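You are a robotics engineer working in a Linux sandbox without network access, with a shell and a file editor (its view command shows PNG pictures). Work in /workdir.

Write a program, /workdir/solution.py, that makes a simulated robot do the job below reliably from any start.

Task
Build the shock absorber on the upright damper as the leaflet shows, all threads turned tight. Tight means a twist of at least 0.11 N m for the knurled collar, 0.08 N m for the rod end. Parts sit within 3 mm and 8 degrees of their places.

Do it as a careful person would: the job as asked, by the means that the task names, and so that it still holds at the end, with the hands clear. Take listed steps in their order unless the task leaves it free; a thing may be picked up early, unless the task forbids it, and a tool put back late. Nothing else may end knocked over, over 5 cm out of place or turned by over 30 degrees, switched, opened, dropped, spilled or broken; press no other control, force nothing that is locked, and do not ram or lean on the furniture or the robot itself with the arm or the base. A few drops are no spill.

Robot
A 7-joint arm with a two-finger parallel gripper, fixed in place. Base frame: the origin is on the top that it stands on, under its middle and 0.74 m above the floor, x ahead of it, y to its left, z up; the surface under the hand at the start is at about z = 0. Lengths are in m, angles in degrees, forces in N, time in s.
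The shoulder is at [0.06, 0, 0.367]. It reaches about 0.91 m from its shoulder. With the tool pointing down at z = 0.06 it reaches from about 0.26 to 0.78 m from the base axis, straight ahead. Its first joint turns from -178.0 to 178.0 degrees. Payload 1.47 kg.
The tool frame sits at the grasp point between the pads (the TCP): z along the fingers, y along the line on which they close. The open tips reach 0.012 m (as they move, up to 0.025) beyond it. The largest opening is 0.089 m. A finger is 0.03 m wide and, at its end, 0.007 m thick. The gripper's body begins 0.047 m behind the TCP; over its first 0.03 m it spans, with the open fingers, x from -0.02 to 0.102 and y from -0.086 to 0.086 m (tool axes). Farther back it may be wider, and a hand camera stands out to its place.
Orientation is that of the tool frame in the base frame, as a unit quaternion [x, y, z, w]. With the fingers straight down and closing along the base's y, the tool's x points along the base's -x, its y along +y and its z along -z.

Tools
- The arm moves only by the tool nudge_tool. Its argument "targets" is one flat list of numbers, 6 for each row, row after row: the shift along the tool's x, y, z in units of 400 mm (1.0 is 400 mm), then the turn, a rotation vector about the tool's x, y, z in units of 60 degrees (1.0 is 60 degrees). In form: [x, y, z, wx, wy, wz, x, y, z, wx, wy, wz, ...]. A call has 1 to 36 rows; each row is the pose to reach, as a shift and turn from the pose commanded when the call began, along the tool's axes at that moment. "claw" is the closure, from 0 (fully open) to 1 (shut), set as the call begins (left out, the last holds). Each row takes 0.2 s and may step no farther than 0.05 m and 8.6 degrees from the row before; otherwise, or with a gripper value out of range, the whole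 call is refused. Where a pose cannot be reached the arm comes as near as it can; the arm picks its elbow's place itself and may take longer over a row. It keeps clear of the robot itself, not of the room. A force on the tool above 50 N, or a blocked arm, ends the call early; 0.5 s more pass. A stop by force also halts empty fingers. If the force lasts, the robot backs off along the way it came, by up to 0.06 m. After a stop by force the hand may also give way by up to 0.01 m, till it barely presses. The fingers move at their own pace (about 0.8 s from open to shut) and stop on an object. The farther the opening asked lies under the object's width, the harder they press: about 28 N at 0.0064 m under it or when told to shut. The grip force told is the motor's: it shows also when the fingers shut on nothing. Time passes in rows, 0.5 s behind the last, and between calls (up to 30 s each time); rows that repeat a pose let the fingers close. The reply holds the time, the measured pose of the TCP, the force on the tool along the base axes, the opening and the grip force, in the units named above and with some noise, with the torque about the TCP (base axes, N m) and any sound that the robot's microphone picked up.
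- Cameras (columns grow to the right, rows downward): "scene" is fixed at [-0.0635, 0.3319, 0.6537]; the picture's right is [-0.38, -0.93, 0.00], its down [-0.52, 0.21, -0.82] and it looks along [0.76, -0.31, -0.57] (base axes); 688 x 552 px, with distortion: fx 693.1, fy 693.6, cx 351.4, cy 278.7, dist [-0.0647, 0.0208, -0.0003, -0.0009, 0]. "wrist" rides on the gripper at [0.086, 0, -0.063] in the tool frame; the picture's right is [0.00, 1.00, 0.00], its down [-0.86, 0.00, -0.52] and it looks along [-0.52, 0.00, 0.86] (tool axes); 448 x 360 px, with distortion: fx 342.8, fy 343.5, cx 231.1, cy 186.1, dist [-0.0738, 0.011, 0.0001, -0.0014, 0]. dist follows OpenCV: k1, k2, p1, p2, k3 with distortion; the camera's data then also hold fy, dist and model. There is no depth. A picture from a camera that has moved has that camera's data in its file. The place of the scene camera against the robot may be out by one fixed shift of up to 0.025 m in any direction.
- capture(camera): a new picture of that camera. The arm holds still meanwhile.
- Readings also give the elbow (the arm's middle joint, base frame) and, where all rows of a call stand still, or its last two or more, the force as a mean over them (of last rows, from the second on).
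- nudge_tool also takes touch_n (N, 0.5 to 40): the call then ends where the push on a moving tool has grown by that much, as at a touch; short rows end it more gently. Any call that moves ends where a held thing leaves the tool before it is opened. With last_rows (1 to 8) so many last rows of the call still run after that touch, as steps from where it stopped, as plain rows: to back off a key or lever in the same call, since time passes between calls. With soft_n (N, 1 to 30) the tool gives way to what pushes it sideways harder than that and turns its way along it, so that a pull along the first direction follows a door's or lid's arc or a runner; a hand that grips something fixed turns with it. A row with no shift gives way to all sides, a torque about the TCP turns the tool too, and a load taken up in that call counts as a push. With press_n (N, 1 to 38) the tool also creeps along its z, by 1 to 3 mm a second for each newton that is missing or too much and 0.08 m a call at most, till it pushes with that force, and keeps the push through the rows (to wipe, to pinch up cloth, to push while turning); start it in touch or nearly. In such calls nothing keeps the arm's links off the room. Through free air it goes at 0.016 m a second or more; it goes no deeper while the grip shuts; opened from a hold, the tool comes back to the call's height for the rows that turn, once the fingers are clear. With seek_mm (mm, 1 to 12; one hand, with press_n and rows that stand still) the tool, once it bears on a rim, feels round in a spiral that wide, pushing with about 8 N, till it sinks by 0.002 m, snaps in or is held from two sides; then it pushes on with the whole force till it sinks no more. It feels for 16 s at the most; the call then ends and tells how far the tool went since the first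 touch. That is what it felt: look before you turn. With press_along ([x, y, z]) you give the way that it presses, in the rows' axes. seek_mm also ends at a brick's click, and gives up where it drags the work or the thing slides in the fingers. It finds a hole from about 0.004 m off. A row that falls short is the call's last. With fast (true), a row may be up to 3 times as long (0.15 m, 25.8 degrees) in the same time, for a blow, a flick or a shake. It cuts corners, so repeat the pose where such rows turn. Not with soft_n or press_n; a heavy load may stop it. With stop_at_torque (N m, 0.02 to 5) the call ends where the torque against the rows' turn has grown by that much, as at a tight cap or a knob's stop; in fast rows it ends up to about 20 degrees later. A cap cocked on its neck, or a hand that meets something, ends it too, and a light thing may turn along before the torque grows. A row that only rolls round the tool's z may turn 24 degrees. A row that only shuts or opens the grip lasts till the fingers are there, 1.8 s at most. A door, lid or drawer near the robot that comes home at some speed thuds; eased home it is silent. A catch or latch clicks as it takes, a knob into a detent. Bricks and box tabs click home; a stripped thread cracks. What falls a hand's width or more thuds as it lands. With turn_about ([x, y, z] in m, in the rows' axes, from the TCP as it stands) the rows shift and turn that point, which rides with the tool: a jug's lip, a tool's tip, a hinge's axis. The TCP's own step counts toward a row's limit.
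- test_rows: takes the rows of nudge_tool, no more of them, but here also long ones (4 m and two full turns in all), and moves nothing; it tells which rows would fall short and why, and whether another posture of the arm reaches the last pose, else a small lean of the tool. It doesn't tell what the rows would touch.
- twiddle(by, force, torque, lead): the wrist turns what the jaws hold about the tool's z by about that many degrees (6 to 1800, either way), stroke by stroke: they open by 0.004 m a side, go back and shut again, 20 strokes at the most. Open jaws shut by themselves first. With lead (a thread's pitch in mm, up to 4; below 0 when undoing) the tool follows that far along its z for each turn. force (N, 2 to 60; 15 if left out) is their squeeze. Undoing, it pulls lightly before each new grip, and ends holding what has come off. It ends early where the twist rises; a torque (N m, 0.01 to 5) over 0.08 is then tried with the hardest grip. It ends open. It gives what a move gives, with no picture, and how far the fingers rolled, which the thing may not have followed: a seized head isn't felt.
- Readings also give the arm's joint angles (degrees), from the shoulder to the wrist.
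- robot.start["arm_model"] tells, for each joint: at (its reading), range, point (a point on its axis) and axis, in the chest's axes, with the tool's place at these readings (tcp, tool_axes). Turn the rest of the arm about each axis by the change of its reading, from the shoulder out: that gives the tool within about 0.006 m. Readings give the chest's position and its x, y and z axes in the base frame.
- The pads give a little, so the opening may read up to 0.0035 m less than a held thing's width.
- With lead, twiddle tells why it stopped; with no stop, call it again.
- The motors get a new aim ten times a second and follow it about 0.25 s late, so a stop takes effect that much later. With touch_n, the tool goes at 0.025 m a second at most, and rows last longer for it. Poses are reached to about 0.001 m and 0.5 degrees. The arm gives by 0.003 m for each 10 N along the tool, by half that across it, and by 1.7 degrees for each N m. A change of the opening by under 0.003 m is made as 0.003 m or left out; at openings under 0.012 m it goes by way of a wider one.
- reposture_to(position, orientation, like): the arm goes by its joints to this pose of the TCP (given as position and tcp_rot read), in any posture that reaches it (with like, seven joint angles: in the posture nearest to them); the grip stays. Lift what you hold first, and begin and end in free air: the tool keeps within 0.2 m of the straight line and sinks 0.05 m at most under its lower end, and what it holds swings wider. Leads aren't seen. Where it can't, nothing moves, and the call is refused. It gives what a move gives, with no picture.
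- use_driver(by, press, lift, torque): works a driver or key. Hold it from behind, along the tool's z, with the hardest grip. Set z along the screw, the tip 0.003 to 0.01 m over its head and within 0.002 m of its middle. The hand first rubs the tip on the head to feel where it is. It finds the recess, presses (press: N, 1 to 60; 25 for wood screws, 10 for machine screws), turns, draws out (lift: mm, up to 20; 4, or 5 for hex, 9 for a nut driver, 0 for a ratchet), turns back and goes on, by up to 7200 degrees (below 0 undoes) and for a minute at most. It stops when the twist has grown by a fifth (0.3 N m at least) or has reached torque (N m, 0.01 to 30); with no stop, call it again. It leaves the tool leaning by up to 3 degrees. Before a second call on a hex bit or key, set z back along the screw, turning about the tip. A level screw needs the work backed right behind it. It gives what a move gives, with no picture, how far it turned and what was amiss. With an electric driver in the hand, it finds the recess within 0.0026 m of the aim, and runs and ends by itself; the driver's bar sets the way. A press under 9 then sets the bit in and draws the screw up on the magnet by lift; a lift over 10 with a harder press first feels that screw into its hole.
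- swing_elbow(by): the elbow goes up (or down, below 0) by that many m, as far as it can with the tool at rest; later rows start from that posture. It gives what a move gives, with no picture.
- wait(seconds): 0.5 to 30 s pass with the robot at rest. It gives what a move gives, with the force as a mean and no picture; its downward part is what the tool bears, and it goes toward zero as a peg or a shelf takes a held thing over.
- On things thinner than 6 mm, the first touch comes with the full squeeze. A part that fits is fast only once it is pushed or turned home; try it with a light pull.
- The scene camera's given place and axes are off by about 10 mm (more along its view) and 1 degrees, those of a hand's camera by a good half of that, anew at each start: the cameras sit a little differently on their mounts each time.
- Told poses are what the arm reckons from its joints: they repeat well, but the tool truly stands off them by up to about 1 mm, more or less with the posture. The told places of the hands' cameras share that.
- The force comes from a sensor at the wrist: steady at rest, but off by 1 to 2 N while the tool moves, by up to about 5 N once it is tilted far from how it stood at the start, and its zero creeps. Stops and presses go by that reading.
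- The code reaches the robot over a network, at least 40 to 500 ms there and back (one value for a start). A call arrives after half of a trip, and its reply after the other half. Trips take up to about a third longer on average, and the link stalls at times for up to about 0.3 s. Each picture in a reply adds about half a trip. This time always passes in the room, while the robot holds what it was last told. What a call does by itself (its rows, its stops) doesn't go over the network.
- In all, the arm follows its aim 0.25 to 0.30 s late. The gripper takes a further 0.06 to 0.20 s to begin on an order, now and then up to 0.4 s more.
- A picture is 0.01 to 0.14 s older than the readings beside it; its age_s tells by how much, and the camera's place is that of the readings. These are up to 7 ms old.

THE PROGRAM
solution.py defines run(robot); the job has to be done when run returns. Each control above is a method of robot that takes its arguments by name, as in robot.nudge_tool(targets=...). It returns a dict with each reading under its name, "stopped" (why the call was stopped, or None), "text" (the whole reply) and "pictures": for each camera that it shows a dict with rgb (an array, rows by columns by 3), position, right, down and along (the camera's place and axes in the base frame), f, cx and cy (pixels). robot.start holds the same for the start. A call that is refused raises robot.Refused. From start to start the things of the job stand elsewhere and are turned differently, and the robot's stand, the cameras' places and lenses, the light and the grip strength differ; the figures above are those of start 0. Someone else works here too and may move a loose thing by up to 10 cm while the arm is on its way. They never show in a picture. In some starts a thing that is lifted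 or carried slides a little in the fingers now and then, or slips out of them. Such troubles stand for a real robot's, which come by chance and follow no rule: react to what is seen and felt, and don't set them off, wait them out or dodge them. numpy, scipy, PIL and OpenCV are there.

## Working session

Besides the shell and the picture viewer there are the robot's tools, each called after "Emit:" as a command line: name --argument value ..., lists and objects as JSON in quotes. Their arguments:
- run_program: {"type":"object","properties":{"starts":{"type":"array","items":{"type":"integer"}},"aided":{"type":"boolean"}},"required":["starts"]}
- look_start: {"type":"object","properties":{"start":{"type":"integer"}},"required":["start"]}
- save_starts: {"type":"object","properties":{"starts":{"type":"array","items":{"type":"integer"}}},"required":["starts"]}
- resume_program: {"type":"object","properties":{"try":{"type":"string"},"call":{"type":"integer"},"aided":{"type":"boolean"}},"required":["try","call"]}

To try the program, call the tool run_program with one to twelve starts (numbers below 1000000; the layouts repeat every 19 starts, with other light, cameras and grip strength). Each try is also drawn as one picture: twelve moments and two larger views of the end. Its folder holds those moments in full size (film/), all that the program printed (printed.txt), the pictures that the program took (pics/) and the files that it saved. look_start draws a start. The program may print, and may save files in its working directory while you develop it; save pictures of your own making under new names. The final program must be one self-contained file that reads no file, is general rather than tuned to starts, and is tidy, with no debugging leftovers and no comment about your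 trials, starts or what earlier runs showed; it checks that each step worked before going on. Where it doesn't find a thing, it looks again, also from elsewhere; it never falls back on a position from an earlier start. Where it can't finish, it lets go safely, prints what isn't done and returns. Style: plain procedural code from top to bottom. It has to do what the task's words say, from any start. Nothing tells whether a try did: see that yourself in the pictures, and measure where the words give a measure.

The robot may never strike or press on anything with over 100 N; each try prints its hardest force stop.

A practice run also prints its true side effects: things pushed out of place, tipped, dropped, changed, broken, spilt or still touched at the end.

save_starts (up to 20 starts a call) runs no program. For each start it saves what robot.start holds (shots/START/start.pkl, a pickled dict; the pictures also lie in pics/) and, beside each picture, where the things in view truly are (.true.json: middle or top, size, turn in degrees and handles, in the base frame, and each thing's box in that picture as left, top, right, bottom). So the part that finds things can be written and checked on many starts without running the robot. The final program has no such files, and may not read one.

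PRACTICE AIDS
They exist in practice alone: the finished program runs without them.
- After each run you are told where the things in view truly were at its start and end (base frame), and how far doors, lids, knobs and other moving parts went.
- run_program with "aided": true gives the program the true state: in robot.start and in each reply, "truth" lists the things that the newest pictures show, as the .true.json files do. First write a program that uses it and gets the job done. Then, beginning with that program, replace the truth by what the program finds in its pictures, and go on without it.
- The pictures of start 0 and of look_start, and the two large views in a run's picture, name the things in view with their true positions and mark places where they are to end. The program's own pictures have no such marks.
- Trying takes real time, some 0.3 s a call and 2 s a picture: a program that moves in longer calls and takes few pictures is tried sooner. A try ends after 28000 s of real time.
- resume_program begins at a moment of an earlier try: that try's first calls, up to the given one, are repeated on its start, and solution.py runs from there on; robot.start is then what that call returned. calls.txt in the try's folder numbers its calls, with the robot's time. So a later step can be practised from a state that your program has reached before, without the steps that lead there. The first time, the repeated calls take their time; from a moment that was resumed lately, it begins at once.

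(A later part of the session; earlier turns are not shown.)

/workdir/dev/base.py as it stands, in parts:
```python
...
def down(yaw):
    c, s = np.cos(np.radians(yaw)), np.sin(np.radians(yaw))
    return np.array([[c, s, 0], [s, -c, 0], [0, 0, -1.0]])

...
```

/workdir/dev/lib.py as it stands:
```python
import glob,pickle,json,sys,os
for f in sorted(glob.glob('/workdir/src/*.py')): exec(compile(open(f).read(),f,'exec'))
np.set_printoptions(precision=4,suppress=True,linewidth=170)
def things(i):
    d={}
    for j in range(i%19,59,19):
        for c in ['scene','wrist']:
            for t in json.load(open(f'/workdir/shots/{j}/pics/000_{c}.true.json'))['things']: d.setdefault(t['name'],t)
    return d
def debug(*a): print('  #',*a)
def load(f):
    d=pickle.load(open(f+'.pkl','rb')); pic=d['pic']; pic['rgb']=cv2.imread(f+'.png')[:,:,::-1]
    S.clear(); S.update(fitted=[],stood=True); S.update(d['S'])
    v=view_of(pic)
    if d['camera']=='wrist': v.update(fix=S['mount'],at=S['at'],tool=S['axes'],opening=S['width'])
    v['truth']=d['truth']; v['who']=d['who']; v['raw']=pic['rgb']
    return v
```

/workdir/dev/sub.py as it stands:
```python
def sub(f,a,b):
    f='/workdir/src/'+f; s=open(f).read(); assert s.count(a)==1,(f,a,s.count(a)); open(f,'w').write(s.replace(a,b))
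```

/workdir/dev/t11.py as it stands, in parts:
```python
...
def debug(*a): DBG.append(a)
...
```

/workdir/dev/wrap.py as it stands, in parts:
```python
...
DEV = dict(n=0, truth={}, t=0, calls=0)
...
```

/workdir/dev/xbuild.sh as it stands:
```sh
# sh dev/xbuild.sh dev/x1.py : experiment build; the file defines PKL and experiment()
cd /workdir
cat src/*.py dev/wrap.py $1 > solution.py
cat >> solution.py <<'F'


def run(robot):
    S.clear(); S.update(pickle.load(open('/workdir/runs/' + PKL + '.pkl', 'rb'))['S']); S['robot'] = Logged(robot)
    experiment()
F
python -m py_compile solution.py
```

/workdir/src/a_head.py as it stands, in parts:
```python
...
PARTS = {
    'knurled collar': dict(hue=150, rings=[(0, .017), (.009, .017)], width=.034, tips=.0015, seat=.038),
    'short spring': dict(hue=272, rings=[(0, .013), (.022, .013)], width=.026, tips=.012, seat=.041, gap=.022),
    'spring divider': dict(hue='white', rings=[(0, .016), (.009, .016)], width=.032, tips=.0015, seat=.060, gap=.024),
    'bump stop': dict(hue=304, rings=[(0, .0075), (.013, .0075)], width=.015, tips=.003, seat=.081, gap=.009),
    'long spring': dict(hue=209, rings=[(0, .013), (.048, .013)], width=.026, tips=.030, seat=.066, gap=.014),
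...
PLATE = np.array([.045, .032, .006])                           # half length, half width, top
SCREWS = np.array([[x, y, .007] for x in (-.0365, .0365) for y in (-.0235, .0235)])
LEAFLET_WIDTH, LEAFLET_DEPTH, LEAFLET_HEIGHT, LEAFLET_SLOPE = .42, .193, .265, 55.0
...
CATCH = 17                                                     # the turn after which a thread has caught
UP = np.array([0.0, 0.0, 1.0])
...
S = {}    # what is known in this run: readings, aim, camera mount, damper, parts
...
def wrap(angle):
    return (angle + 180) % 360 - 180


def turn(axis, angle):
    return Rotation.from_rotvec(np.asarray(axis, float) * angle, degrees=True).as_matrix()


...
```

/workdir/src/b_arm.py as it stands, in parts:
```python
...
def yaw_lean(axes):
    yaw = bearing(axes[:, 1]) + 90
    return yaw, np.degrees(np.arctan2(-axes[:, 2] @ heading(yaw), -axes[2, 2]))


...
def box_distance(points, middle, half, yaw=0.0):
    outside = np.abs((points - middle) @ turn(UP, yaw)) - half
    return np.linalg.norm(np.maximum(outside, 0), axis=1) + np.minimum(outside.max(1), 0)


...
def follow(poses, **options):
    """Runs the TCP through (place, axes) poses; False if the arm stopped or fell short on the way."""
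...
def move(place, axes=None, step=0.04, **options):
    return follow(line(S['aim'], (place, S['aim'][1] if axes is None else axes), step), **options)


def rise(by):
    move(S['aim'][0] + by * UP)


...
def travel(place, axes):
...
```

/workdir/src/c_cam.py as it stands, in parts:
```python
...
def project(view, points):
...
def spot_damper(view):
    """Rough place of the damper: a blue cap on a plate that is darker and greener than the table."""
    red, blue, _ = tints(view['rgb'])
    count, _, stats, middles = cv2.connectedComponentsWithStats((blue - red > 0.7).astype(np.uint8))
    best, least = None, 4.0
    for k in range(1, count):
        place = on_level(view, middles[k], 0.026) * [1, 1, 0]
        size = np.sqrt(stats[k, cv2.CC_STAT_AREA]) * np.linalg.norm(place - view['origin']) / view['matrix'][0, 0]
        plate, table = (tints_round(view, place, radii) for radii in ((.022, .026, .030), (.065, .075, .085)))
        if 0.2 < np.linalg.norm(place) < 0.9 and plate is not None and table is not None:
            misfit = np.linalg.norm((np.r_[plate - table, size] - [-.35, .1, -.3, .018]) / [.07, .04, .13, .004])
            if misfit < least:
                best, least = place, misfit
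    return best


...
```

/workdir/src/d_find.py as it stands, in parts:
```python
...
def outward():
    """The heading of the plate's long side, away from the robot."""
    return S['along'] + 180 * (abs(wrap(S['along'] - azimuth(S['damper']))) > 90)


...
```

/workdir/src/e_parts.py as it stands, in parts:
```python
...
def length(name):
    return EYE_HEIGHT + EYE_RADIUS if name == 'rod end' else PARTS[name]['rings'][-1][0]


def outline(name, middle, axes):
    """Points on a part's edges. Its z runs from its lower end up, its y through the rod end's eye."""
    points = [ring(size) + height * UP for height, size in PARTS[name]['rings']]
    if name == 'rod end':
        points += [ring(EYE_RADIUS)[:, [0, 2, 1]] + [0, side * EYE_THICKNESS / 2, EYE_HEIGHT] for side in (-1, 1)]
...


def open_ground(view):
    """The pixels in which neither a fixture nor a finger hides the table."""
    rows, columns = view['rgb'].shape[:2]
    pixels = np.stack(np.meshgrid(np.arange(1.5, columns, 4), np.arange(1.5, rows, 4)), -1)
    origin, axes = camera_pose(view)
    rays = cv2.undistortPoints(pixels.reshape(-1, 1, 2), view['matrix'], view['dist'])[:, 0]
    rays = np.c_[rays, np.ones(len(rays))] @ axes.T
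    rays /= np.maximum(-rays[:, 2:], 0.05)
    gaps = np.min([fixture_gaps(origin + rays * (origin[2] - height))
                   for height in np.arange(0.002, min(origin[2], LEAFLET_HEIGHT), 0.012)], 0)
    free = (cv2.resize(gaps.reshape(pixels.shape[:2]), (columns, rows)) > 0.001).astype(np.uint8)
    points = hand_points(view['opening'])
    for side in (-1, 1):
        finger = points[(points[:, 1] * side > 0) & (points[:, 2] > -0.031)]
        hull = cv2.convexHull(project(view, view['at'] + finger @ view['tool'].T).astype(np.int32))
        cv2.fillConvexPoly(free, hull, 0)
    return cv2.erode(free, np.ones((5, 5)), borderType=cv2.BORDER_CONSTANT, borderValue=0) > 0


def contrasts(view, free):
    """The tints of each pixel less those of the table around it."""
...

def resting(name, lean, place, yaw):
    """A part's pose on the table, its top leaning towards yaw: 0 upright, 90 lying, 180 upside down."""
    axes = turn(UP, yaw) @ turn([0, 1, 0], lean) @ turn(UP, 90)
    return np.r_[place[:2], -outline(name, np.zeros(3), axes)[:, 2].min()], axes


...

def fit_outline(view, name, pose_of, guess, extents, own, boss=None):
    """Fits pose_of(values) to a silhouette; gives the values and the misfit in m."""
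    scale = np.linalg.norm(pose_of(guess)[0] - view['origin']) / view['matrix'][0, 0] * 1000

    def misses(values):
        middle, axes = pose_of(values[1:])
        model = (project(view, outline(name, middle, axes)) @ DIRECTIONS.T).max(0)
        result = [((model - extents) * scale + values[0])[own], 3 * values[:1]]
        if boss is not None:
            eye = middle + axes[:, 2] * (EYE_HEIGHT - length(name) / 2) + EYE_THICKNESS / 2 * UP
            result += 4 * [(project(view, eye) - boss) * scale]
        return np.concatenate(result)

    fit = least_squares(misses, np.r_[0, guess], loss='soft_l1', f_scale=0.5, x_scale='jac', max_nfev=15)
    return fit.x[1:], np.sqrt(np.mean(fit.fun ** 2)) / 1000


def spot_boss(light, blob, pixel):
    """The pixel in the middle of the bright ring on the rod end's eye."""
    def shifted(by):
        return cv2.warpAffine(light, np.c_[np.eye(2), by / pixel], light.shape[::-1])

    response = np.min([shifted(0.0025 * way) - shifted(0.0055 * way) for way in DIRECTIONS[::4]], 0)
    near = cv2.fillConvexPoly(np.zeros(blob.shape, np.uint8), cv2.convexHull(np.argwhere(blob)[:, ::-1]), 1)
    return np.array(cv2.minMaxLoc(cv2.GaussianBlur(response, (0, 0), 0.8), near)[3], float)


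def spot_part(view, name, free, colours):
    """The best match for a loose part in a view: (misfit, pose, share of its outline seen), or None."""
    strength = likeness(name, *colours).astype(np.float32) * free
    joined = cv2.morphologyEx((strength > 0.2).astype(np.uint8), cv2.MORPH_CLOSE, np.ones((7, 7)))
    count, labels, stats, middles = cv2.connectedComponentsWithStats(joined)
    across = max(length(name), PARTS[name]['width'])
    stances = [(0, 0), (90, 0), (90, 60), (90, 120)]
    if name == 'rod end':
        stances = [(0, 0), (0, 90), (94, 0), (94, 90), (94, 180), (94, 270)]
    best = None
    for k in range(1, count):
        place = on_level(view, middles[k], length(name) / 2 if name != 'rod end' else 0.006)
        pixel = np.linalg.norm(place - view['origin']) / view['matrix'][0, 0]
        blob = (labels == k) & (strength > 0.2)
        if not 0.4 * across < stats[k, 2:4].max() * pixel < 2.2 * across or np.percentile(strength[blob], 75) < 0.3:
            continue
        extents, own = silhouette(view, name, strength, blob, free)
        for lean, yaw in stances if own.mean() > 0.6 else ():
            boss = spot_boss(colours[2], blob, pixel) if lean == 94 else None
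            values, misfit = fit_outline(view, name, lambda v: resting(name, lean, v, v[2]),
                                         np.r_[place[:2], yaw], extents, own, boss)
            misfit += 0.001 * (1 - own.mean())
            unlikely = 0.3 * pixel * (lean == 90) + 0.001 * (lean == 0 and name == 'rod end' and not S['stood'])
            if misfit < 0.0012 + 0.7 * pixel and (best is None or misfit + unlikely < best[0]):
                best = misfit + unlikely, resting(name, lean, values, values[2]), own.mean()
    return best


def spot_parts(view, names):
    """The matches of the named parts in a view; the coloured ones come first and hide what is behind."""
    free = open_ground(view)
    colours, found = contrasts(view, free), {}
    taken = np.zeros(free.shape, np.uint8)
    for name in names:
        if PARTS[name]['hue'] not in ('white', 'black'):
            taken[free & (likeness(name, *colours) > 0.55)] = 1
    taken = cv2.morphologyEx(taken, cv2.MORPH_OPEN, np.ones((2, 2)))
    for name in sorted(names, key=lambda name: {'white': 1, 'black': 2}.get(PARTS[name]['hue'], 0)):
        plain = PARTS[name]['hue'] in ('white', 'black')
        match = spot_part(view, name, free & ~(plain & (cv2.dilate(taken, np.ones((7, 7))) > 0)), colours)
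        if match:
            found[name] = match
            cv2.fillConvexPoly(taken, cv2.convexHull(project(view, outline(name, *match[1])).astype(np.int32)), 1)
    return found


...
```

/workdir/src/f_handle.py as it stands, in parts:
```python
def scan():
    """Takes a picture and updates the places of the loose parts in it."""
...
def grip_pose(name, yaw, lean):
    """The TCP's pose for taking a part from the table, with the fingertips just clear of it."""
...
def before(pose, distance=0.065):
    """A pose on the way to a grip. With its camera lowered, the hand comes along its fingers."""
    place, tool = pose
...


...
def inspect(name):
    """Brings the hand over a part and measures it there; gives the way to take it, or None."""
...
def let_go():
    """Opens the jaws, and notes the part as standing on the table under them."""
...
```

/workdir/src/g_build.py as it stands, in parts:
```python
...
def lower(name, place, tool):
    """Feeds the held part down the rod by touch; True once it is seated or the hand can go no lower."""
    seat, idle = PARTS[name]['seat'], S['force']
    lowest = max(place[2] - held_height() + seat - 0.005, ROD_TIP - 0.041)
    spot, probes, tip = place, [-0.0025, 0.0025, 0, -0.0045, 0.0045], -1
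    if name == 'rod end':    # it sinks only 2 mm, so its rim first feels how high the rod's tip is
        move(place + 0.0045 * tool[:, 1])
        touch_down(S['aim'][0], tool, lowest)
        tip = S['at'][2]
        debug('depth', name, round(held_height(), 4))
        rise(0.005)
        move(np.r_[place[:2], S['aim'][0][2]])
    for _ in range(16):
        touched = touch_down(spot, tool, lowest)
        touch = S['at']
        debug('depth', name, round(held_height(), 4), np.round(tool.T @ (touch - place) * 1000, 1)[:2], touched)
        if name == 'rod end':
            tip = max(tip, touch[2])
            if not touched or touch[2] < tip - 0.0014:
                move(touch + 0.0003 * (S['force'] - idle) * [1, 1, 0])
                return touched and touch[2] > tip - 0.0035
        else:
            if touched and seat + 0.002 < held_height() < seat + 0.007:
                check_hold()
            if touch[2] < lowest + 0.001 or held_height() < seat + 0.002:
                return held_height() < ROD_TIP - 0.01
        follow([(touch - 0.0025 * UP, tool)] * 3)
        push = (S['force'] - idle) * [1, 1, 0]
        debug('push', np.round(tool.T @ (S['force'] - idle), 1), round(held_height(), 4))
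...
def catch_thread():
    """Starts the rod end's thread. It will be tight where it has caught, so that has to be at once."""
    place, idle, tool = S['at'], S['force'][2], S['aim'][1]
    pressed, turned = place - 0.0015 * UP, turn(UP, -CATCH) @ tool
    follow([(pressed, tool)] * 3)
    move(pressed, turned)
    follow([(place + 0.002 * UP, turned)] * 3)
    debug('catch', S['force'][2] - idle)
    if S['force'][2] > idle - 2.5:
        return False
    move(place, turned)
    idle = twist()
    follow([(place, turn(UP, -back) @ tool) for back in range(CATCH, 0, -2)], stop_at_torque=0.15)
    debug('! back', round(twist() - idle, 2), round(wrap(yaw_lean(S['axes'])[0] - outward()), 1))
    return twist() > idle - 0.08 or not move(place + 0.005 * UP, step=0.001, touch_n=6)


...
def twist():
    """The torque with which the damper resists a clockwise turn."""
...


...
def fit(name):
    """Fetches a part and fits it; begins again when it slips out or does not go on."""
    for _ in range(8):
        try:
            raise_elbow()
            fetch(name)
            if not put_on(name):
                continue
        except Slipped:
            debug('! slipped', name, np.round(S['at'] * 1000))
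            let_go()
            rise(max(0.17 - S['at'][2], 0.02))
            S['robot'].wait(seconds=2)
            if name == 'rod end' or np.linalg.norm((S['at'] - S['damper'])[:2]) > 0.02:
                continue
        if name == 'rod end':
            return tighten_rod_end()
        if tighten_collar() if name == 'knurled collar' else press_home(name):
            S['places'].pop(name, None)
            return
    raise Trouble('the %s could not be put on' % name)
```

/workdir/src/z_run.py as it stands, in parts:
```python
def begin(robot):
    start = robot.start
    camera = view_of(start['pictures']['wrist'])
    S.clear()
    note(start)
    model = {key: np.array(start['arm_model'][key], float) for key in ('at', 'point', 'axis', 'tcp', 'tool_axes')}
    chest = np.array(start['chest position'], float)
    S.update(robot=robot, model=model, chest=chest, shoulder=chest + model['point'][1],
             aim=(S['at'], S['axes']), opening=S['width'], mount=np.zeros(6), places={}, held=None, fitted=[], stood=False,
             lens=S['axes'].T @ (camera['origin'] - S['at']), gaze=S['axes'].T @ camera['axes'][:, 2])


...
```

```bash
cd /workdir && python dev/sum.py runs/038_* | cut -c1-520
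```

```text
== 038_start21 c442 t904 The shock absorber is built.
    knr:74.0 66.6 66.0 65.6 65.3 65.1 64.7 64.2 63.6 62.7 shg:52.6 spr:71.6 69.0 67.7 66.8 62.2 62.4 bup:80.6 log:65.6 spp:128.5 123.9 113.0 110.3 rod:130.2 128.0
    C 0.179 1443.377 -16.877 | shg 0.1 | SLIDE@025 [-0.3 -0.3 -0.1] tilt 12 | ! slide spring divider 2.0 | spr 0.0 | bup -0.1 | log 0.0 | ! slide spring cup -0.8 | spp 0.1 | ! across 1.0 | ! back -0.02 -1.1 | R 0.360 2161.932 -3.087
== 038_start26 c314 t574 Stopped, because the rod end was not found within reach. Not done: rod end.
    knr:62.5 shg:52.7 spr:60.7 bup:81.2 log:65.9 spp:128.6 122.2 110.2 rod:130.5 128.5
    C 0.417 1434.345 -15.345 | shg 0.1 | spr 0.0 | bup 0.0 | log -0.1 | spp 0.0 | ! across 0.4 | SLIDE@040 [ 6.1  0.5 14. ] tilt 0 | ! slide rod end 1.2 | ! slipped rod end [416. 388. 195.]
== 038_start27 c399 t774 The shock absorber is built.
    knr:73.4 62.0 shg:51.3 spr:71.1 62.5 bup:128.4 81.0 log:65.9 spp:110.1 rod:130.1 128.2
    C 0.414 1468.385 86.693 | shg 0.2 | spr 0.2 | bup 0.1 | log 0.3 | spp 0.4 | ! across 1.0 | ! back -0.04 -1.1 | R 0.400 2162.428 -3.699
== 038_start28 c395 t803 The shock absorber is built.
    knr:62.0 shg:74.1 51.8 spr:61.2 bup:127.7 121.4 80.2 log:66.0 spp:110.2 rod:130.2 128.0
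    C 0.205 1450.0 -21.0 | shg 0.6 | SLIDE@024 [-0.4  1.2  0.9] tilt 0 | spr 0.6 | bup 0.5 | log 0.6 | spp 0.6 | ! across -0.9 | ! back -0.02 -0.9 | R 0.449 2162.536 -3.560
== 038_start31 c380 t762 The shock absorber is built.
    knr:64.1 63.9 shg:51.9 spr:62.2 bup:81.1 log:64.9 spp:128.7 111.9 rod:130.5 128.3
    C 0.258 1450.026 95.867 | shg 0.5 | spr 0.3 | bup 0.1 | log 0.2 | spp 0.2 | ! across -0.1 | ! back -0.01 -0.9 | R 0.469 2162.521 -3.546
== 038_start32 c359 t714 The shock absorber is built.
    knr:73.3 62.8 shg:51.1 spr:61.8 bup:81.2 log:65.5 spp:109.6 rod:130.1 127.8
    C 0.212 1438.363 -12.863 | shg 0.7 | spr 0.8 | bup 0.4 | log 0.5 | spp 0.7 | ! across 1.3 | ! back -0.03 -1.0 | R 0.490 2162.592 -3.631
== 038_start33 c380 t750 The shock absorber is built.
    knr:72.9 62.7 shg:52.4 spr:70.3 61.6 bup:81.1 log:65.5 spp:111.5 rod:130.5 128.5
    C 0.190 1447.043 -23.043 | shg 0.7 | spr 0.5 | bup 0.2 | log 0.3 | spp 0.3 | ! across -0.7 | ! back -0.0 -1.3 | R 0.439 2162.164 -3.449
== 038_start34 c403 t864 The shock absorber is built.
    knr:61.8 shg:51.9 spr:63.0 bup:122.3 81.0 log:65.8 spp:128.7 110.4 rod:129.7 127.7
    C 0.212 1443.230 -18.230 | shg 0.6 | spr 0.5 | bup 0.4 | log 0.5 | spp 0.7 | ! across -0.2 | ! back -0.01 -1.1 | R 0.478 2162.571 -3.528
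== 038_start35 c366 t743 The shock absorber is built.
    knr:62.5 shg:52.4 spr:69.9 62.7 bup:128.9 81.0 log:65.9 spp:125.7 116.0 110.3 rod:130.4 128.4
    C 0.194 1434.932 -10.432 | shg 0.6 | spr 0.8 | SLIDE@025 [-0.3  1.5  0.4] tilt 0 | bup 0.6 | log 0.6 | SLIDE@031 [ 0.   0.3 -2.4] tilt 0 | ! slide spring cup -3.4 | SLIDE@032 [ 0.3  0.6 -2.3] tilt 0 | ! slide spring cup -3.4 | spp 0.5 | ! across -1.1 | ! back -0.01 -1.2 | R 0.330 2162.067 -3.271
== 038_start36 c388 t847 The shock absorber is built.
    knr:73.2 63.4 shg:52.3 spr:61.8 bup:81.3 log:65.7 spp:110.3 rod:130.1 128.1
    C 0.249 1456.214 105.141 | shg 0.5 | spr 0.3 | bup 0.1 | log -0.1 | spp 0.4 | ! across 1.6 | ! back -0.02 -0.8 | R 0.419 2161.457 -2.676
```

```bash
cd /workdir && grep -n "# catch" -B16 -A14 runs/038_start26/log.txt | cut -c1-260 | sed 's/ j \[.*\] *STOP/ STOP/; s/ j \[.*\]//' | head -70
```

```text
335-c275 PIC 038 wrist look<take<fetch<fit TRUE in hand [-1.4  0.5 22.7] tilt 0 yaw -27.0
336-c276 t527 nud 2 move<take<fetch<fit  p [266.6 419.9 102.6] yl 153.4 -0.2 e [-0.4 -0.4 -0.4] F [0.0, -0.3, -0.4] T [0.05, -0.01, 0.0] w 0.01  
337-c277 t531 nud 19 travel<put_on<fit  p [413.6 386.3 181.1] yl 45.8 0.3 e [ 0.1  0.3 -0.6] F [-0.4, 0.1, -0.6] T [-0.01, -0.07, 0.0] w 0.01  
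338-c278 PIC 039 wrist look<check_hold<put_on<fit TRUE in hand [-0.5  1.2 23.1] tilt 1 yaw -135.0
339-  # slide rod end -0.6
340-c279 t532 nud 1 move<lower<put_on<fit  p [416.8 382.6 180.6] yl 45.9 0.3 e [ 0.1 -0.3 -0.5] F [-0.4, -0.3, 0.0] T [0.05, -0.06, -0.01] w 0.01  
341-c280 t534 nud 6 move<touch_down<lower<put_on {'touch_n': 3} p [417.2 383.2 167.7] yl 45.9 0.3 e [0.5 0.3 7.5] F [-0.3, -0.1, 0.9] T [0.01, -0.03, 0.0] w 0.01 STOP stopped in row 6: the force on the tool changed by as much as
342-  # depth rod end 0.1305
343-c281 t535 nud 1 move<rise<lower<put_on  p [416.9 382.9 172.8] yl 45.9 0.3 e [-0.3 -0.3  0.1] F [-0.1, -0.2, -0.4] T [0.03, -0.02, -0.01] w 0.01  
344-c282 t536 nud 1 move<lower<put_on<fit  p [413.6 385.6 172.6] yl 45.9 0.3 e [ 0.1 -0.4 -0.1] F [-0.2, -0.2, -0.3] T [0.05, -0.03, -0.01] w 0.01  
345-c283 t538 nud 4 move<touch_down<lower<put_on {'touch_n': 3} p [413.7 386.3 165.6] yl 45.9 0.1 e [0.2 0.3 5.4] F [-1.1, -0.4, 0.8] T [-0.01, -0.1, 0.03] w 0.01 STOP stopped in row 4: the force on the tool changed by as much a
346-  # depth rod end 0.1285 [ 0.4 -0.1] True
347-c284 t538 nud 1 move<lower<put_on<fit  p [413.6 386.2 165.6] yl 45.9 -0.0 e [0.1 0.  0. ] F [0.7, 2.2, -0.9] T [0.12, -0.14, 0.02] w 0.01  
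348-c285 t540 nud 3 catch_thread<put_on<fit  p [413.7 386.2 165.6] yl 45.9 -0.0 e [0.1 0.  1.5] F [0.8, 2.4, 1.6] T [0.12, -0.06, -0.01] w 0.01  
349-c286 t541 nud 3 move<catch_thread<put_on<fit  p [413.8 386.2 165.6] yl 28.8 0.1 e [0.2 0.  1.5] F [-0.4, 0.1, 2.7] T [0.14, -0.11, 0.02] w 0.01  
350-c287 t542 nud 3 catch_thread<put_on<fit  p [413.8 386.1 165.6] yl 28.8 0.0 e [ 0.2 -0.1 -2. ] F [2.1, 2.2, -2.9] T [0.19, -0.08, 0.0] w 0.01  
351:  # catch -2.0
352-c288 t543 nud 1 move<put_on<fit  p [412.4 385.2 168.6] yl 28.7 0.3 e [ -1.2  -1.  -12.5] F [8.2, 10.3, -22.9] T [0.24, -0.2, -0.01] w 0.01  
353-c289 t544 nud 3 move<put_on<fit  p [410.4 382.7 179.8] yl 45.6 0.8 e [-3.1 -3.3 -1.3] F [1.1, 2.2, -20.6] T [0.03, 0.04, -0.01] w 0.01  
354-c290 PIC 040 wrist look<check_hold<put_on<fit TRUE in hand [ 4.7  1.  36.7] tilt 0 yaw -135.0
355-  # ! slide rod end 1.2
356-c291 t545 nud 1 move<settle<put_on<fit  p [415.5 387.7 195.3] yl 45.7 -0.5 e [ 2.   1.7 12.4] F [-0.6, -0.1, 0.0] T [0.03, -0.07, -0.01] w 0.0 STOP stopped in row 1: the held thing left the tool; the commanded pose is now th
357-  # ! slipped rod end [416. 388. 195.]
358-c292 t547 nud 3 jaws<let_go<fit {'claw': 0.73} p [415.5 387.6 195.2] yl 45.7 -0.4 e [ 0.  -0.1 -0.1] F [-0.2, 0.0, -0.4] T [0.01, -0.04, -0.01] w 0.024  
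359-c293 t548 nud 1 move<rise<fit  p [414.9 387.8 215.4] yl 45.7 -0.5 e [-0.6  0.1  0.1] F [-0.3, -0.2, 0.0] T [0.03, -0.05, -0.01] w 0.024  
360-c294 t551 wai 0 fit {'seconds': 2} p [414.8 388.  215.5] yl 45.7 -0.5 e [-0.7  0.3  0.2] F [-0.2, 0.1, 0.0] T [0.0, -0.02, -0.01] w 0.024  
361-c295 t552 swi 0 raise_elbow<fit {'by': 0.3} p [414.8 388.  215.5] yl 45.7 -0.5 e [-0.7  0.3  0.2] F [-0.2, 0.0, -0.3] T [0.0, -0.04, -0.01] w 0.024  
362-  # way rod end None
363-c296 t554 nud 3 jaws<search<inspect<fetch {'claw': 0.0} p [414.9 388.  215.4] yl 45.7 -0.5 e [-0.6  0.3  0.1] F [-0.2, -0.1, 0.2] T [0.02, -0.03, -0.01] w 0.0888  
364-c297 t555 nud 4 travel<overviews<search<inspect  p [452.8 429.2 342.3] yl 47.3 -14.9 e [-0.3  0.3  0.4] F [-0.1, 0.0, -0.2] T [0.03, -0.02, -0.02] w 0.0888  
365-c298 PIC 041 wrist look<scan<search<inspect<fetch 
```

```bash
cd /workdir && for d in runs/038_*; do grep -A5 "# depth rod end.*True" $d/log.txt | grep -o "depth.*\|F \[[^]]*\]" | tr '\n' ' ' | cut -c1-200; echo; done
```

```text
depth rod end 0.128 [-0.2 -0.4] True F [0.1, 1.9, -0.6] F [-1.5, 1.7, 2.8] F [-2.0, 1.7, 3.3] F [3.0, 2.4, -7.1] 

depth rod end 0.1285 [ 0.4 -0.1] True F [0.7, 2.2, -0.9] F [0.8, 2.4, 1.6] F [-0.4, 0.1, 2.7] F [2.1, 2.2, -2.9] 

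depth rod end 0.1282 [-0.5 -0. ] True F [0.3, 0.5, 0.0] F [-2.6, 1.7, 3.7] F [-2.9, 3.9, 4.2] F [-1.4, 2.2, -3.9] 

depth rod end 0.128 [-0.3 -0. ] True F [-0.1, 0.1, -0.2] F [-0.9, -0.9, 2.3] F [-0.8, -0.6, 3.1] F [1.3, 1.2, -5.1] 

depth rod end 0.1283 [-0.3  0. ] True F [-0.4, -0.5, 0.3] F [-0.6, 0.7, 2.8] F [-0.2, 0.6, 3.3] F [-0.3, -2.4, -4.9] 

depth rod end 0.1278 [-0.5  0.1] True F [-0.1, -0.6, 0.2] F [-3.2, -2.1, 4.1] F [-2.2, -0.3, 3.0] F [0.0, 2.2, -4.3] 

depth rod end 0.1285 [0.8 0.1] True F [0.2, -0.8, 0.0] F [2.6, 0.1, 2.6] F [0.6, -2.2, 2.8] F [4.3, -4.5, -6.8] 

depth rod end 0.1277 [-0.5 -0.1] True F [-0.4, -0.2, 0.5] F [-1.0, 0.8, 3.0] F [-1.1, 0.6, 3.1] F [0.8, -1.8, -5.2] 

depth rod end 0.1284 [-0.5  0.6] True F [1.6, -1.8, -0.5] F [1.2, -2.1, 1.9] F [1.0, -2.8, 2.2] F [4.5, -2.9, -4.8] 

depth rod end 0.1281 [-0.2 -0.1] True F [0.4, -0.6, 0.3] F [-0.3, -1.2, 2.7] F [-0.3, -1.6, 3.3] F [2.0, 0.7, -4.9] 
```

```bash
cd /workdir && python - <<'E'
exec(open('dev/sub.py').read())
sub('g_build.py','''                move(touch + 0.0003 * (S['force'] - idle) * [1, 1, 0])
''','')
sub('g_build.py','''    place, idle, tool = S['at'], S['force'][2], S['aim'][1]
    pressed, turned = place - 0.0015 * UP, turn(UP, -CATCH) @ tool
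    follow([(pressed, tool)] * 3)
    move(pressed, turned)
    follow([(place + 0.002 * UP, turned)] * 3)
    debug('catch', S['force'][2] - idle)
    if S['force'][2] > idle - 2.5:
        return False
    move(place, turned)
    idle = twist()
    follow([(place, turn(UP, -back) @ tool) for back in range(CATCH, 0, -2)], stop_at_torque=0.15)
    debug('! back', round(twist() - idle, 2), round(wrap(yaw_lean(S['axes'])[0] - outward()), 1))
    return twist() > idle - 0.08 or not move(place + 0.005 * UP, step=0.001, touch_n=6)
''','''    place, tool = S['at'], S['aim'][1]
    pressed, turned = place - 0.0015 * UP, turn(UP, -CATCH) @ tool

    def holds():
        move(place)
        if move(place + 0.007 * UP, step=0.0008, touch_n=5):
            debug('! loose')
            return False
        move(place)
        return True

    follow([(pressed, tool)] * 3)
    move(pressed, turned)
    if not holds():
        return False
    idle = twist()
    follow([(place, turn(UP, -back) @ tool) for back in range(CATCH, 0, -2)], stop_at_torque=0.15)
    debug('! back', round(twist() - idle, 2), round(wrap(yaw_lean(S['axes'])[0] - outward()), 1))
    return twist() > idle - 0.08 or holds()
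''')
E
cat runs/036_start0/printed.txt runs/036_start1/printed.txt runs/036_start8/printed.txt | grep -v "^$" | cut -c1-200
```

```text
knurled collar [0.58  0.084 0.17 ] [0.579, 0.052, 0.005] 0 (array([0.578, 0.052, 0.004]), np.float64(1.0))
short spring [ 0.625 -0.046  0.182] [0.607, -0.038, 0.017] 0 False
spring divider [0.53  0.052 0.172] [0.535, 0.027, 0.016] 90 (array([0.534, 0.027, 0.016]), np.float64(0.0))
bump stop [0.459 0.038 0.18 ] [0.502, 0.003, 0.007] 90 (array([0.502, 0.003, 0.006]), np.float64(1.0))
long spring [0.639 0.075 0.202] [0.625, 0.074, 0.013] 90 (array([0.624, 0.074, 0.013]), np.float64(0.0))
spring cup [0.632 0.025 0.177] [0.601, -0.002, 0.012] 0 False
knurled collar [0.294 0.36  0.176] [0.347, 0.377, 0.008] 12 (array([0.348, 0.376, 0.004]), np.float64(1.0))
short spring [0.374 0.453 0.181] [0.256, 0.459, 0.013] 90 (array([0.255, 0.456, 0.013]), np.float64(0.0))
spring divider [0.355 0.316 0.172] [0.333, 0.34, 0.005] 0 (array([0.331, 0.338, 0.004]), np.float64(1.0))
bump stop [0.417 0.42  0.172] [0.344, 0.472, 0.007] 90 (array([0.344, 0.47 , 0.006]), np.float64(1.0))
long spring [0.356 0.408 0.199] [0.26, 0.498, 0.013] 90 (array([0.259, 0.497, 0.013]), np.float64(0.0))
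spring cup [0.337 0.486 0.202] [0.315, 0.544, 0.006] 180 (array([0.316, 0.544, 0.006]), np.float64(1.0))
knurled collar [ 0.466 -0.282  0.175] [0.435, -0.297, 0.005] 0 (array([ 0.433, -0.297,  0.004]), np.float64(1.0))
short spring [ 0.308 -0.23   0.186] [0.278, 0.003, 0.011] 180 (array([0.277, 0.006, 0.011]), np.float64(1.0))
spring divider [ 0.349 -0.188  0.178] [0.349, -0.189, 0.005] 0 (array([ 0.347, -0.188,  0.004]), np.float64(1.0))
bump stop [ 0.452 -0.409  0.167] [0.353, -0.372, 0.007] 90 (array([ 0.35 , -0.371,  0.006]), np.float64(1.0))
long spring [ 0.415 -0.355  0.207] [0.394, -0.369, 0.013] 90 (array([ 0.395, -0.37 ,  0.013]), np.float64(0.0))
spring cup [ 0.406 -0.321  0.173] [2.203, 1.154, -0.725] 90 False
```

```bash
cd /workdir && cat > dev/x1.py <<'E'

PKL = '036_start1/033'


def experiment():
    S['aim'] = S['at'], S['axes']
    for name in ['bump stop', 'spring cup', 'short spring', 'long spring', 'knurled collar']:
        try:
            way = inspect(name)
            t = DEV['truth'][name]
            print(name, way, DEV['n'] - 1, t['centre'], t['tilt'], np.round(S['places'][name][0], 4), round(S['places'][name][1][2, 2], 1))
            if name in ('bump stop', 'spring cup'):
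                for q in (45, 90):
                    travel(*before(grip_pose(name, way[0] + q, 0)))
                    scan()
        except Trouble as e:
            print(name, e)
E
sh dev/xbuild.sh dev/x1.py
```

```text
(no output)
```

Emit:
resume_program --try "runs/036_start1" --call 169 --aided true

```text
start 1: the program ran to its end; ended at 297 s after 24 calls; force stops 0; side effects: none; picture: runs/039_start1/film.png
truly, at the start (base frame, m): short spring middle [0.351, 0.485, 0.011], turned 167.0 degrees; spring divider middle [0.335, 0.292, 0.005], turned -108.0 degrees; bump stop middle [0.418, 0.459, 0.007], turned -56.0 degrees; long spring middle [0.323, 0.416, 0.024], turned 158.0 degrees; spring cup middle [0.289, 0.508, 0.006], turned -48.0 degrees; knurled collar middle [0.528, 0.557, 0.005], turned -14.0 degrees; rod end middle [0.475, 0.483, 0.006], turned 24.0 degrees; leaflet middle [0.542, 0.232, 0.133], turned -135.0 degrees
truly, at the end (base frame, m): short spring middle [0.256, 0.459, 0.013], turned -171.0 degrees; spring divider middle [0.333, 0.34, 0.005], turned -120.0 degrees; bump stop middle [0.344, 0.472, 0.007], turned -151.0 degrees; long spring middle [0.26, 0.498, 0.013], turned -95.0 degrees; spring cup middle [0.315, 0.544, 0.006], turned -142.0 degrees; knurled collar middle [0.347, 0.377, 0.008], turned -17.0 degrees; rod end middle [0.475, 0.483, 0.006], turned 24.0 degrees; leaflet middle [0.542, 0.232, 0.133], turned -135.0 degrees
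bump stop (np.float64(119.68502866111251), 0, np.float64(0.031000000000000014)) 0 [0.344, 0.472, 0.007] 90 [0.3436 0.4717 0.0075] 0.0
spring cup (np.float64(64.89901056266416), 0, 0.046) 3 [0.315, 0.544, 0.006] 180 [0.3155 0.5458 0.006 ] 1.0
short spring (np.float64(85.32343706382336), 0, np.float64(0.04680809047577124)) 6 [0.256, 0.459, 0.013] 90 [0.2554 0.4588 0.013 ] 0.0
long spring (np.float64(86.08708145124483), 0, np.float64(0.06400000000000004)) 7 [0.26, 0.498, 0.013] 90 [0.2604 0.4975 0.013 ] 0.0
knurled collar (np.float64(123.2628077627791), 30, 0.05) 8 [0.347, 0.377, 0.008] 12 [0.3439 0.3808 0.0045] 1.0
```

```bash
cd /workdir && cat > dev/t14.py <<'E'
exec(open('dev/lib.py').read())
ims=[]
for f,name in [('039_start1/%03d'%k,n) for k,n in ((0,'bump stop'),(1,'bump stop'),(2,'bump stop'),(3,'spring cup'),(4,'spring cup'),(5,'spring cup'),(8,'knurled collar'))]:
    v=load('runs/'+f); c=np.array(v['truth'][name]['centre']); q=project(v,c).astype(int)
    ims.append(cv2.resize(v['raw'][q[1]-45:q[1]+45,q[0]-45:q[0]+45,::-1],None,fx=3,fy=3,interpolation=cv2.INTER_CUBIC))
for d in ('038_start21','038_start27','038_start31','038_start33'):
  for f in sorted(glob.glob('runs/'+d+'/*.pkl'))[15:]:
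    p=pickle.load(open(f,'rb')); n=len(p['S']['fitted'])
    if 'inspect' in p['who'] and 'search' not in p['who'] and n in (3,5) and len(ims)<15:
        name=list(PARTS)[n]; v=load(f[:-4]); c=np.array(v['truth'][name]['centre']); q=project(v,c).astype(int)
        ims.append(cv2.resize(v['raw'][q[1]-45:q[1]+45,q[0]-45:q[0]+45,::-1],None,fx=3,fy=3,interpolation=cv2.INTER_CUBIC))
ims+= [0*ims[0]]*(15-len(ims))
cv2.imwrite('w/m.png',np.vstack([np.hstack(ims[i:i+5]) for i in (0,5,10)]))
E
python dev/t14.py
```

```text
(no output)
```

View /workdir/w/m.png

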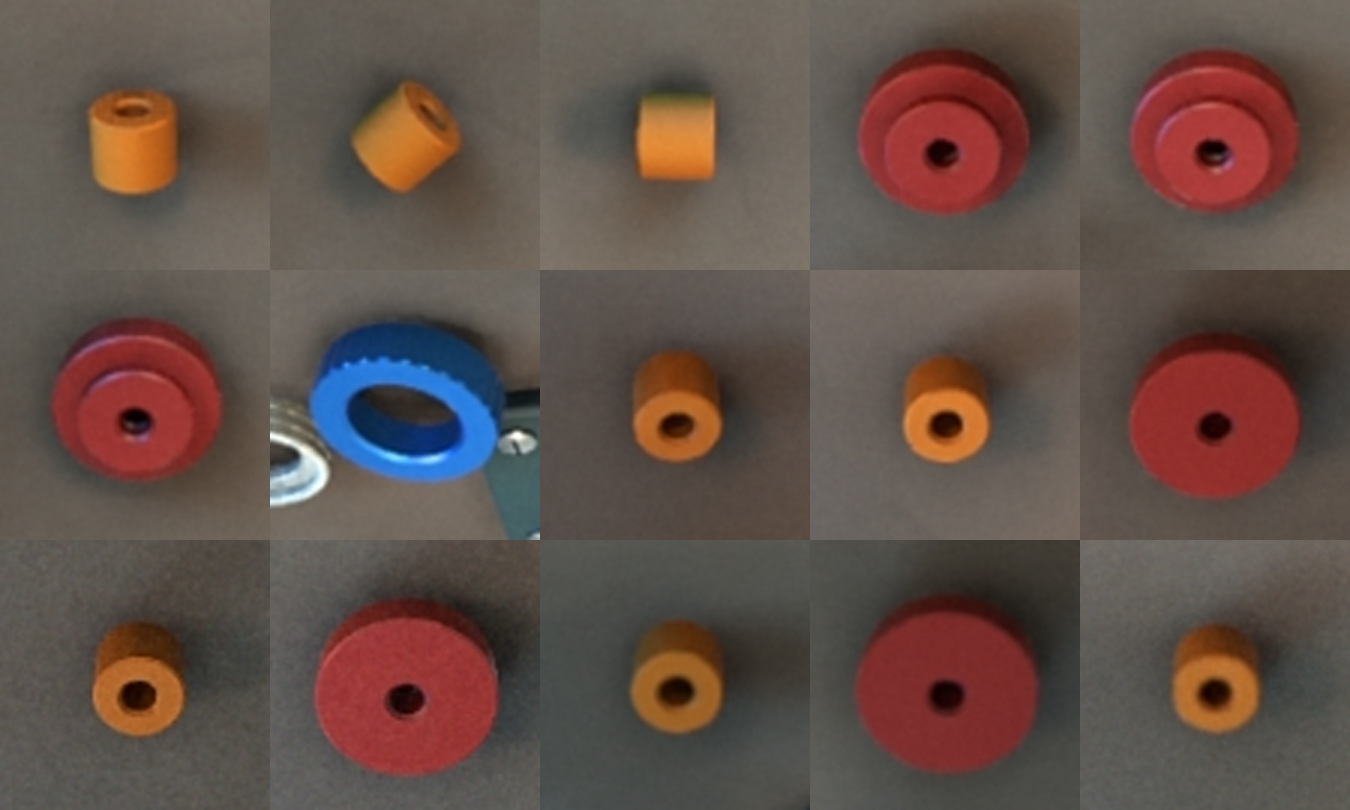

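```bash
cd /workdir && cp -r src /tmp/src_038 && cat > dev/t15.py <<'E'
# offline: stance + error of cup / bump stop in all hover and survey pictures
exec(open('dev/lib.py').read())
from multiprocessing import Pool
def job(f):
    p=pickle.load(open(f,'rb')); s=p['S']
    if p['camera']!='wrist' or 'leaflet' not in s or not ('scan' in p['who']): return []
    v=load(f[:-4]); loose=[n for n in PARTS if n not in S['fitted'] and n!=S['held']]
    S.setdefault('dropped',set())
    if f.startswith(('runs/036','runs/039')): S['dropped']=set(PARTS)
    if not {'bump stop','spring cup'}&set(loose): return []
    out=[]; found=spot_parts(v,loose)
    for n in ('bump stop','spring cup'):
        t=v['truth'].get(n)
        if n in loose and t:
            c=np.array(t['centre']); near=np.linalg.norm(c-v['origin'])<0.22 and np.linalg.norm((c-v['at'])[:2])<0.015
            m=found.get(n)
            out.append((f[5:-4],n,near,t['tilt'],None if m is None else round(np.degrees(np.arccos(np.clip(m[1][1][2,2],-1,1)))),None if m is None else v['tool'].T@(m[1][0]-c)*1000,None if m is None else m[2]))
    return out
fs=sorted(f for g in sys.argv[1:] for f in glob.glob('runs/'+g+'/*.pkl'))
R=sum(Pool(8).map(job,fs),[])
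from collections import Counter
for n in ('bump stop','spring cup'):
  for near in (True,False):
    r=[x for x in R if x[1]==n and x[2]==near]
    print(n,'hover' if near else 'other',Counter((int(round(x[3]/90)*90),x[4]) for x in r))
    e=np.array([x[5] for x in r if x[4] is not None and abs(x[3]-x[4])<20 and x[6]>.85]); print('   err',e.mean(0)[:2],e.std(0)[:2])
    if near: print([x[0] for x in r if x[4] is None or abs(x[3]-x[4])>20])
E
nproc; time python dev/t15.py '03[5-9]_*'
```

```text
2
bump stop hover Counter({(0, 0): 32, (90, 90): 3})
   err [-0.2534 -0.0849] [0.4955 0.6661]
[]
bump stop other Counter({(0, None): 108, (0, 0): 31, (90, 0): 19, (90, None): 13, (90, 90): 7, (0, 90): 2})
   err [-1.259   0.2615] [1.8282 1.5134]
spring cup hover Counter({(0, 0): 32, (180, 0): 3})
   err [-0.1156 -0.099 ] [0.6581 0.6397]
['039_start1/003', '039_start1/004', '039_start1/005']
spring cup other Counter({(0, None): 166, (0, 0): 57, (90, None): 8, (180, 0): 4, (180, None): 3})
   err [-0.5522 -0.252 ] [1.4077 1.4115]
real	1m24.926s
user	2m40.631s
sys	0m2.759s
```

```bash
cd /workdir && python - <<'E'
exec(open('dev/sub.py').read())
sub('e_parts.py','''def open_ground(view):
    """The pixels in which neither a fixture nor a finger hides the table."""''','''def open_ground(view, level):
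    """The pixels in which neither a fixture nor a finger hides what lies at the given height."""''')
sub('e_parts.py','np.arange(0.002, min(','np.arange(level, min(')
sub('e_parts.py','''def resting(name, lean, place, yaw):
    """A part's pose on the table, its top leaning towards yaw: 0 upright, 90 lying, 180 upside down."""
    axes = turn(UP, yaw) @ turn([0, 1, 0], lean) @ turn(UP, 90)
    return np.r_[place[:2], -outline(name, np.zeros(3), axes)[:, 2].min()], axes
''','''def off_plate(place):
    """How far a place lies beside the damper's plate; below zero, it is on it."""
    return box_distance(np.array([[*place[:2], 0]]), S['damper'], PLATE + UP, S['along'])[0]


def ground(place):
    return PLATE[2] * (off_plate(place) < 0)


def resting(name, lean, place, yaw):
    """A loose part's pose, its top leaning towards yaw: 0 upright, 90 lying, 180 upside down."""
    axes = turn(UP, yaw) @ turn([0, 1, 0], lean) @ turn(UP, 90)
    return np.r_[place[:2], ground(place) - outline(name, np.zeros(3), axes)[:, 2].min()], axes
''')
sub('e_parts.py','''def fit_outline(view, name, pose_of, guess, extents, own, boss=None):
    """Fits pose_of(values) to a silhouette; gives the values and the misfit in m."""
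    scale = np.linalg.norm(pose_of(guess)[0] - view['origin']) / view['matrix'][0, 0] * 1000

    def misses(values):
        middle, axes = pose_of(values[1:])
''','''def fit_outline(view, name, lean, guess, extents, own, boss):
    """Fits a part's place and yaw to a silhouette; gives its pose and the misfit in m."""
    def pose_of(values):
        return resting(name, lean, values, values[2])

    scale = np.linalg.norm(pose_of(guess)[0] - view['origin']) / view['matrix'][0, 0] * 1000

    def misses(values):
        middle, axes = pose_of(values[1:])
''')
sub('e_parts.py','''            result += 4 * [(project(view, eye) - boss) * scale]
''','''            result += 4 * [(project(view, eye if name == 'rod end' else middle + length(name) / 2 * UP) - boss) * scale]
''')
sub('e_parts.py','return fit.x[1:], np.sqrt','return pose_of(fit.x[1:]), np.sqrt')
sub('e_parts.py','''"""The pixel in the middle of the bright ring on the rod end's eye."""''','''"""The pixel in the middle of a small round mark: the bright ring on the rod end's eye, or a hole."""''')
sub('e_parts.py','''    if name == 'rod end':
        stances = [''','''    if name == 'spring cup' and S['dropped']:
        stances += [(180, 0), (90, 180), (90, 240), (90, 300)]
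    if name == 'rod end':
        stances = [''')
sub('e_parts.py','''            boss = spot_boss(colours[2], blob, pixel) if lean == 94 else None
            values, misfit = fit_outline(view, name, lambda v: resting(name, lean, v, v[2]),
                                         np.r_[place[:2], yaw], extents, own, boss)
''','''            shade = 1 if lean == 94 else -1 if (180, 0) in stances and lean != 90 else 0
            boss = spot_boss(shade * colours[2], blob, pixel) if shade else None
            pose, misfit = fit_outline(view, name, lean, np.r_[place[:2], yaw], extents, own, boss)
''')
sub('e_parts.py','best = misfit + unlikely, resting(name, lean, values, values[2]), own.mean()','best = misfit + unlikely, pose, own.mean()')
sub('e_parts.py','''    free = open_ground(view)
    colours, found = contrasts(view, free), {}
''','''    free = open_ground(view, 0.002)
    colours, found = np.array(contrasts(view, free)), {}
    if S['dropped']:    # a part may lie on the plate, so the plate's own colour counts as bare table
        plate = open_ground(view, PLATE[2] + 0.004) & ~free
        bare = plate & (np.linalg.norm((colours.transpose(1, 2, 0) - PLATE_TINTS) / [.25, .15, .55], axis=2) < 1)
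        colours[:, bare], free = 0, free | plate
''')
sub('a_head.py','''SCREWS =''','''PLATE_TINTS = [-.35, .1, -.3]                                  # against the table's
SCREWS =''')
sub('c_cam.py','[-.35, .1, -.3, .018]','np.r_[PLATE_TINTS, .018]')
sub('z_run.py','stood=False,','stood=False, dropped=False,')
sub('g_build.py','''            let_go()
            rise(max(0.17''','''            let_go()
            S['dropped'] = True
            rise(max(0.17''')
E
sed -i "s/S.clear(); S.update(fitted=\[\],stood=True)/S.clear(); S.update(fitted=[],stood=True,dropped=False)/" dev/lib.py
cat > dev/t16.py <<'E'
# offline: all parts in drop-test pictures
exec(open('dev/lib.py').read())
from collections import Counter
C=Counter()
for f in sorted(f for g in sys.argv[1:] for f in glob.glob('runs/'+g+'/*.pkl')):
    p=pickle.load(open(f,'rb'))
    if 'scan' not in p['who']: continue
    v=load(f[:-4]); S['dropped']=True; loose=[n for n in PARTS if n not in S['fitted'] and n!=S['held']]
    found=spot_parts(v,loose); o=[]
    for n in loose:
        t=v['truth'].get(n); m=found.get(n)
        if t:
            c=np.array(t['centre'])
            if off_plate(c)<0.016 or (n=='spring cup' and t['tilt']>20):
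                o.append('%s(%d,off%d): %s'%(n,t['tilt'],off_plate(c)*1000,None if m is None else (round(np.degrees(np.arccos(np.clip(m[1][1][2,2],-1,1)))),np.round((m[1][0]-c)*1000).astype(int).tolist(),round(float(m[2]),1))))
            elif m and np.linalg.norm(m[1][0]-c)>0.008: o.append('WRONG '+n)
        elif m: o.append('GHOST? '+n)
    if o: print(f[5:-4],'z%d'%(v['origin'][2]*1000),' | '.join(o))
E
python dev/t16.py '036_start[01]' '039_*' | cut -c1-250
```

```text
036_start0/021 z423 short spring(0,off-3): (0, [-1, 0, 0], 1.0)
036_start0/022 z422 short spring(0,off-3): (0, [1, -1, 0], 1.0)
036_start0/023 z440 short spring(0,off-3): (0, [-2, -3, 0], 1.0)
036_start0/024 z421 short spring(0,off-3): None
036_start0/025 z421 short spring(0,off-3): (0, [1, 1, 0], 1.0)
036_start0/026 z422 short spring(0,off-3): (0, [-2, -1, 0], 0.9) | WRONG spring divider
036_start0/027 z438 short spring(0,off-3): (0, [-3, -2, 0], 0.7)
036_start0/028 z439 short spring(0,off-3): None
036_start0/029 z160 short spring(0,off-3): None
036_start0/030 z154 short spring(0,off-3): None
036_start0/032 z422 short spring(0,off-3): (0, [1, -1, 0], 1.0) | spring divider(90,off14): (90, [-1, 0, 0], 1.0)
036_start0/033 z155 short spring(0,off-3): None | spring divider(90,off14): None
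036_start0/035 z422 short spring(0,off-3): (0, [1, 0, 0], 1.0) | spring divider(161,off14): (0, [0, 1, -4], 0.7)
036_start0/036 z183 short spring(0,off-3): None | spring divider(161,off14): None
036_start0/038 z422 short spring(0,off-3): (0, [0, -1, 0], 1.0) | spring divider(161,off14): (0, [-3, -1, -5], 0.6)
036_start0/039 z156 short spring(0,off-3): None | spring divider(161,off14): None
036_start0/041 z423 short spring(0,off-3): (0, [0, -1, 0], 1.0) | spring divider(161,off14): (0, [-3, 0, -4], 0.6) | spring cup(0,off-9): (0, [-1, -1, 0], 0.9)
036_start0/042 z423 short spring(0,off-3): (0, [1, -2, 0], 1.0) | spring divider(161,off14): (0, [-1, -1, -4], 0.7) | spring cup(0,off-9): (0, [0, -1, 0], 1.0)
036_start0/043 z439 short spring(0,off-3): (0, [-2, -2, 0], 1.0) | spring divider(161,off14): (0, [-5, -1, -5], 0.6) | spring cup(0,off-9): (0, [-2, -2, 0], 0.8)
036_start0/044 z422 short spring(0,off-3): None | spring divider(161,off14): None | spring cup(0,off-9): None
036_start0/045 z422 short spring(0,off-3): (0, [0, 1, 0], 1.0) | spring divider(161,off14): None | spring cup(0,off-9): (0, [-1, 2, 0], 1.0)
036_start0/046 z422 short spring(0,off-3): (0, [-2, -1, 0], 1.0) | spring divider(161,off14): (0, [-6, 2, -4], 0.6) | spring cup(0,off-9): (0, [-3, 0, 0], 0.8)
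036_start0/047 z439 short spring(0,off-3): (0, [-2, -2, 0], 0.7) | spring divider(161,off14): None | spring cup(0,off-9): None
036_start0/048 z440 short spring(0,off-3): None | spring divider(161,off14): None | spring cup(0,off-9): None
036_start1/018 z423 knurled collar(12,off12): (0, [1, -1, -3], 1.0)
036_start1/019 z164 knurled collar(12,off12): None
036_start1/021 z423 knurled collar(12,off12): (0, [0, -4, -4], 1.0)
036_start1/022 z154 knurled collar(12,off12): (0, [-3, 4, -4], 1.0)
036_start1/024 z422 knurled collar(12,off12): (0, [-2, -2, -4], 1.0)
036_start1/025 z156 knurled collar(12,off12): None
036_start1/027 z423 knurled collar(12,off12): (0, [0, -4, -3], 1.0)
036_start1/028 z183 knurled collar(12,off12): (0, [0, -2, -4], 1.0)
036_start1/030 z423 knurled collar(12,off12): (0, [0, -3, -4], 1.0)
036_start1/031 z155 knurled collar(12,off12): None
036_start1/033 z423 knurled collar(12,off12): (0, [1, -4, -4], 1.0) | spring cup(180,off150): (180, [0, -1, 0], 1.0)
039_start1/000 z154 knurled collar(12,off12): None | spring cup(180,off150): None
039_start1/001 z154 knurled collar(12,off12): (0, [4, -4, -4], 1.0) | WRONG long spring | spring cup(180,off150): (0, [-2, 1, 0], 1.0)
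039_start1/002 z154 knurled collar(12,off12): (0, [3, -3, -4], 0.9) | spring cup(180,off150): (90, [-6, -8, 9], 1.0)
039_start1/003 z156 knurled collar(12,off12): None | spring cup(180,off150): (180, [-1, 0, 0], 1.0)
039_start1/004 z156 knurled collar(12,off12): None | spring cup(180,off150): (180, [0, 0, 0], 1.0)
039_start1/005 z155 knurled collar(12,off12): None | spring cup(180,off150): (90, [-8, 4, 9], 1.0)
039_start1/006 z157 knurled collar(12,off12): None | spring cup(180,off150): None
039_start1/007 z157 knurled collar(12,off12): None | spring cup(180,off150): (180, [0, 1, 0], 1.0)
039_start1/008 z98 knurled collar(12,off12): None | spring cup(180,off150): None
```

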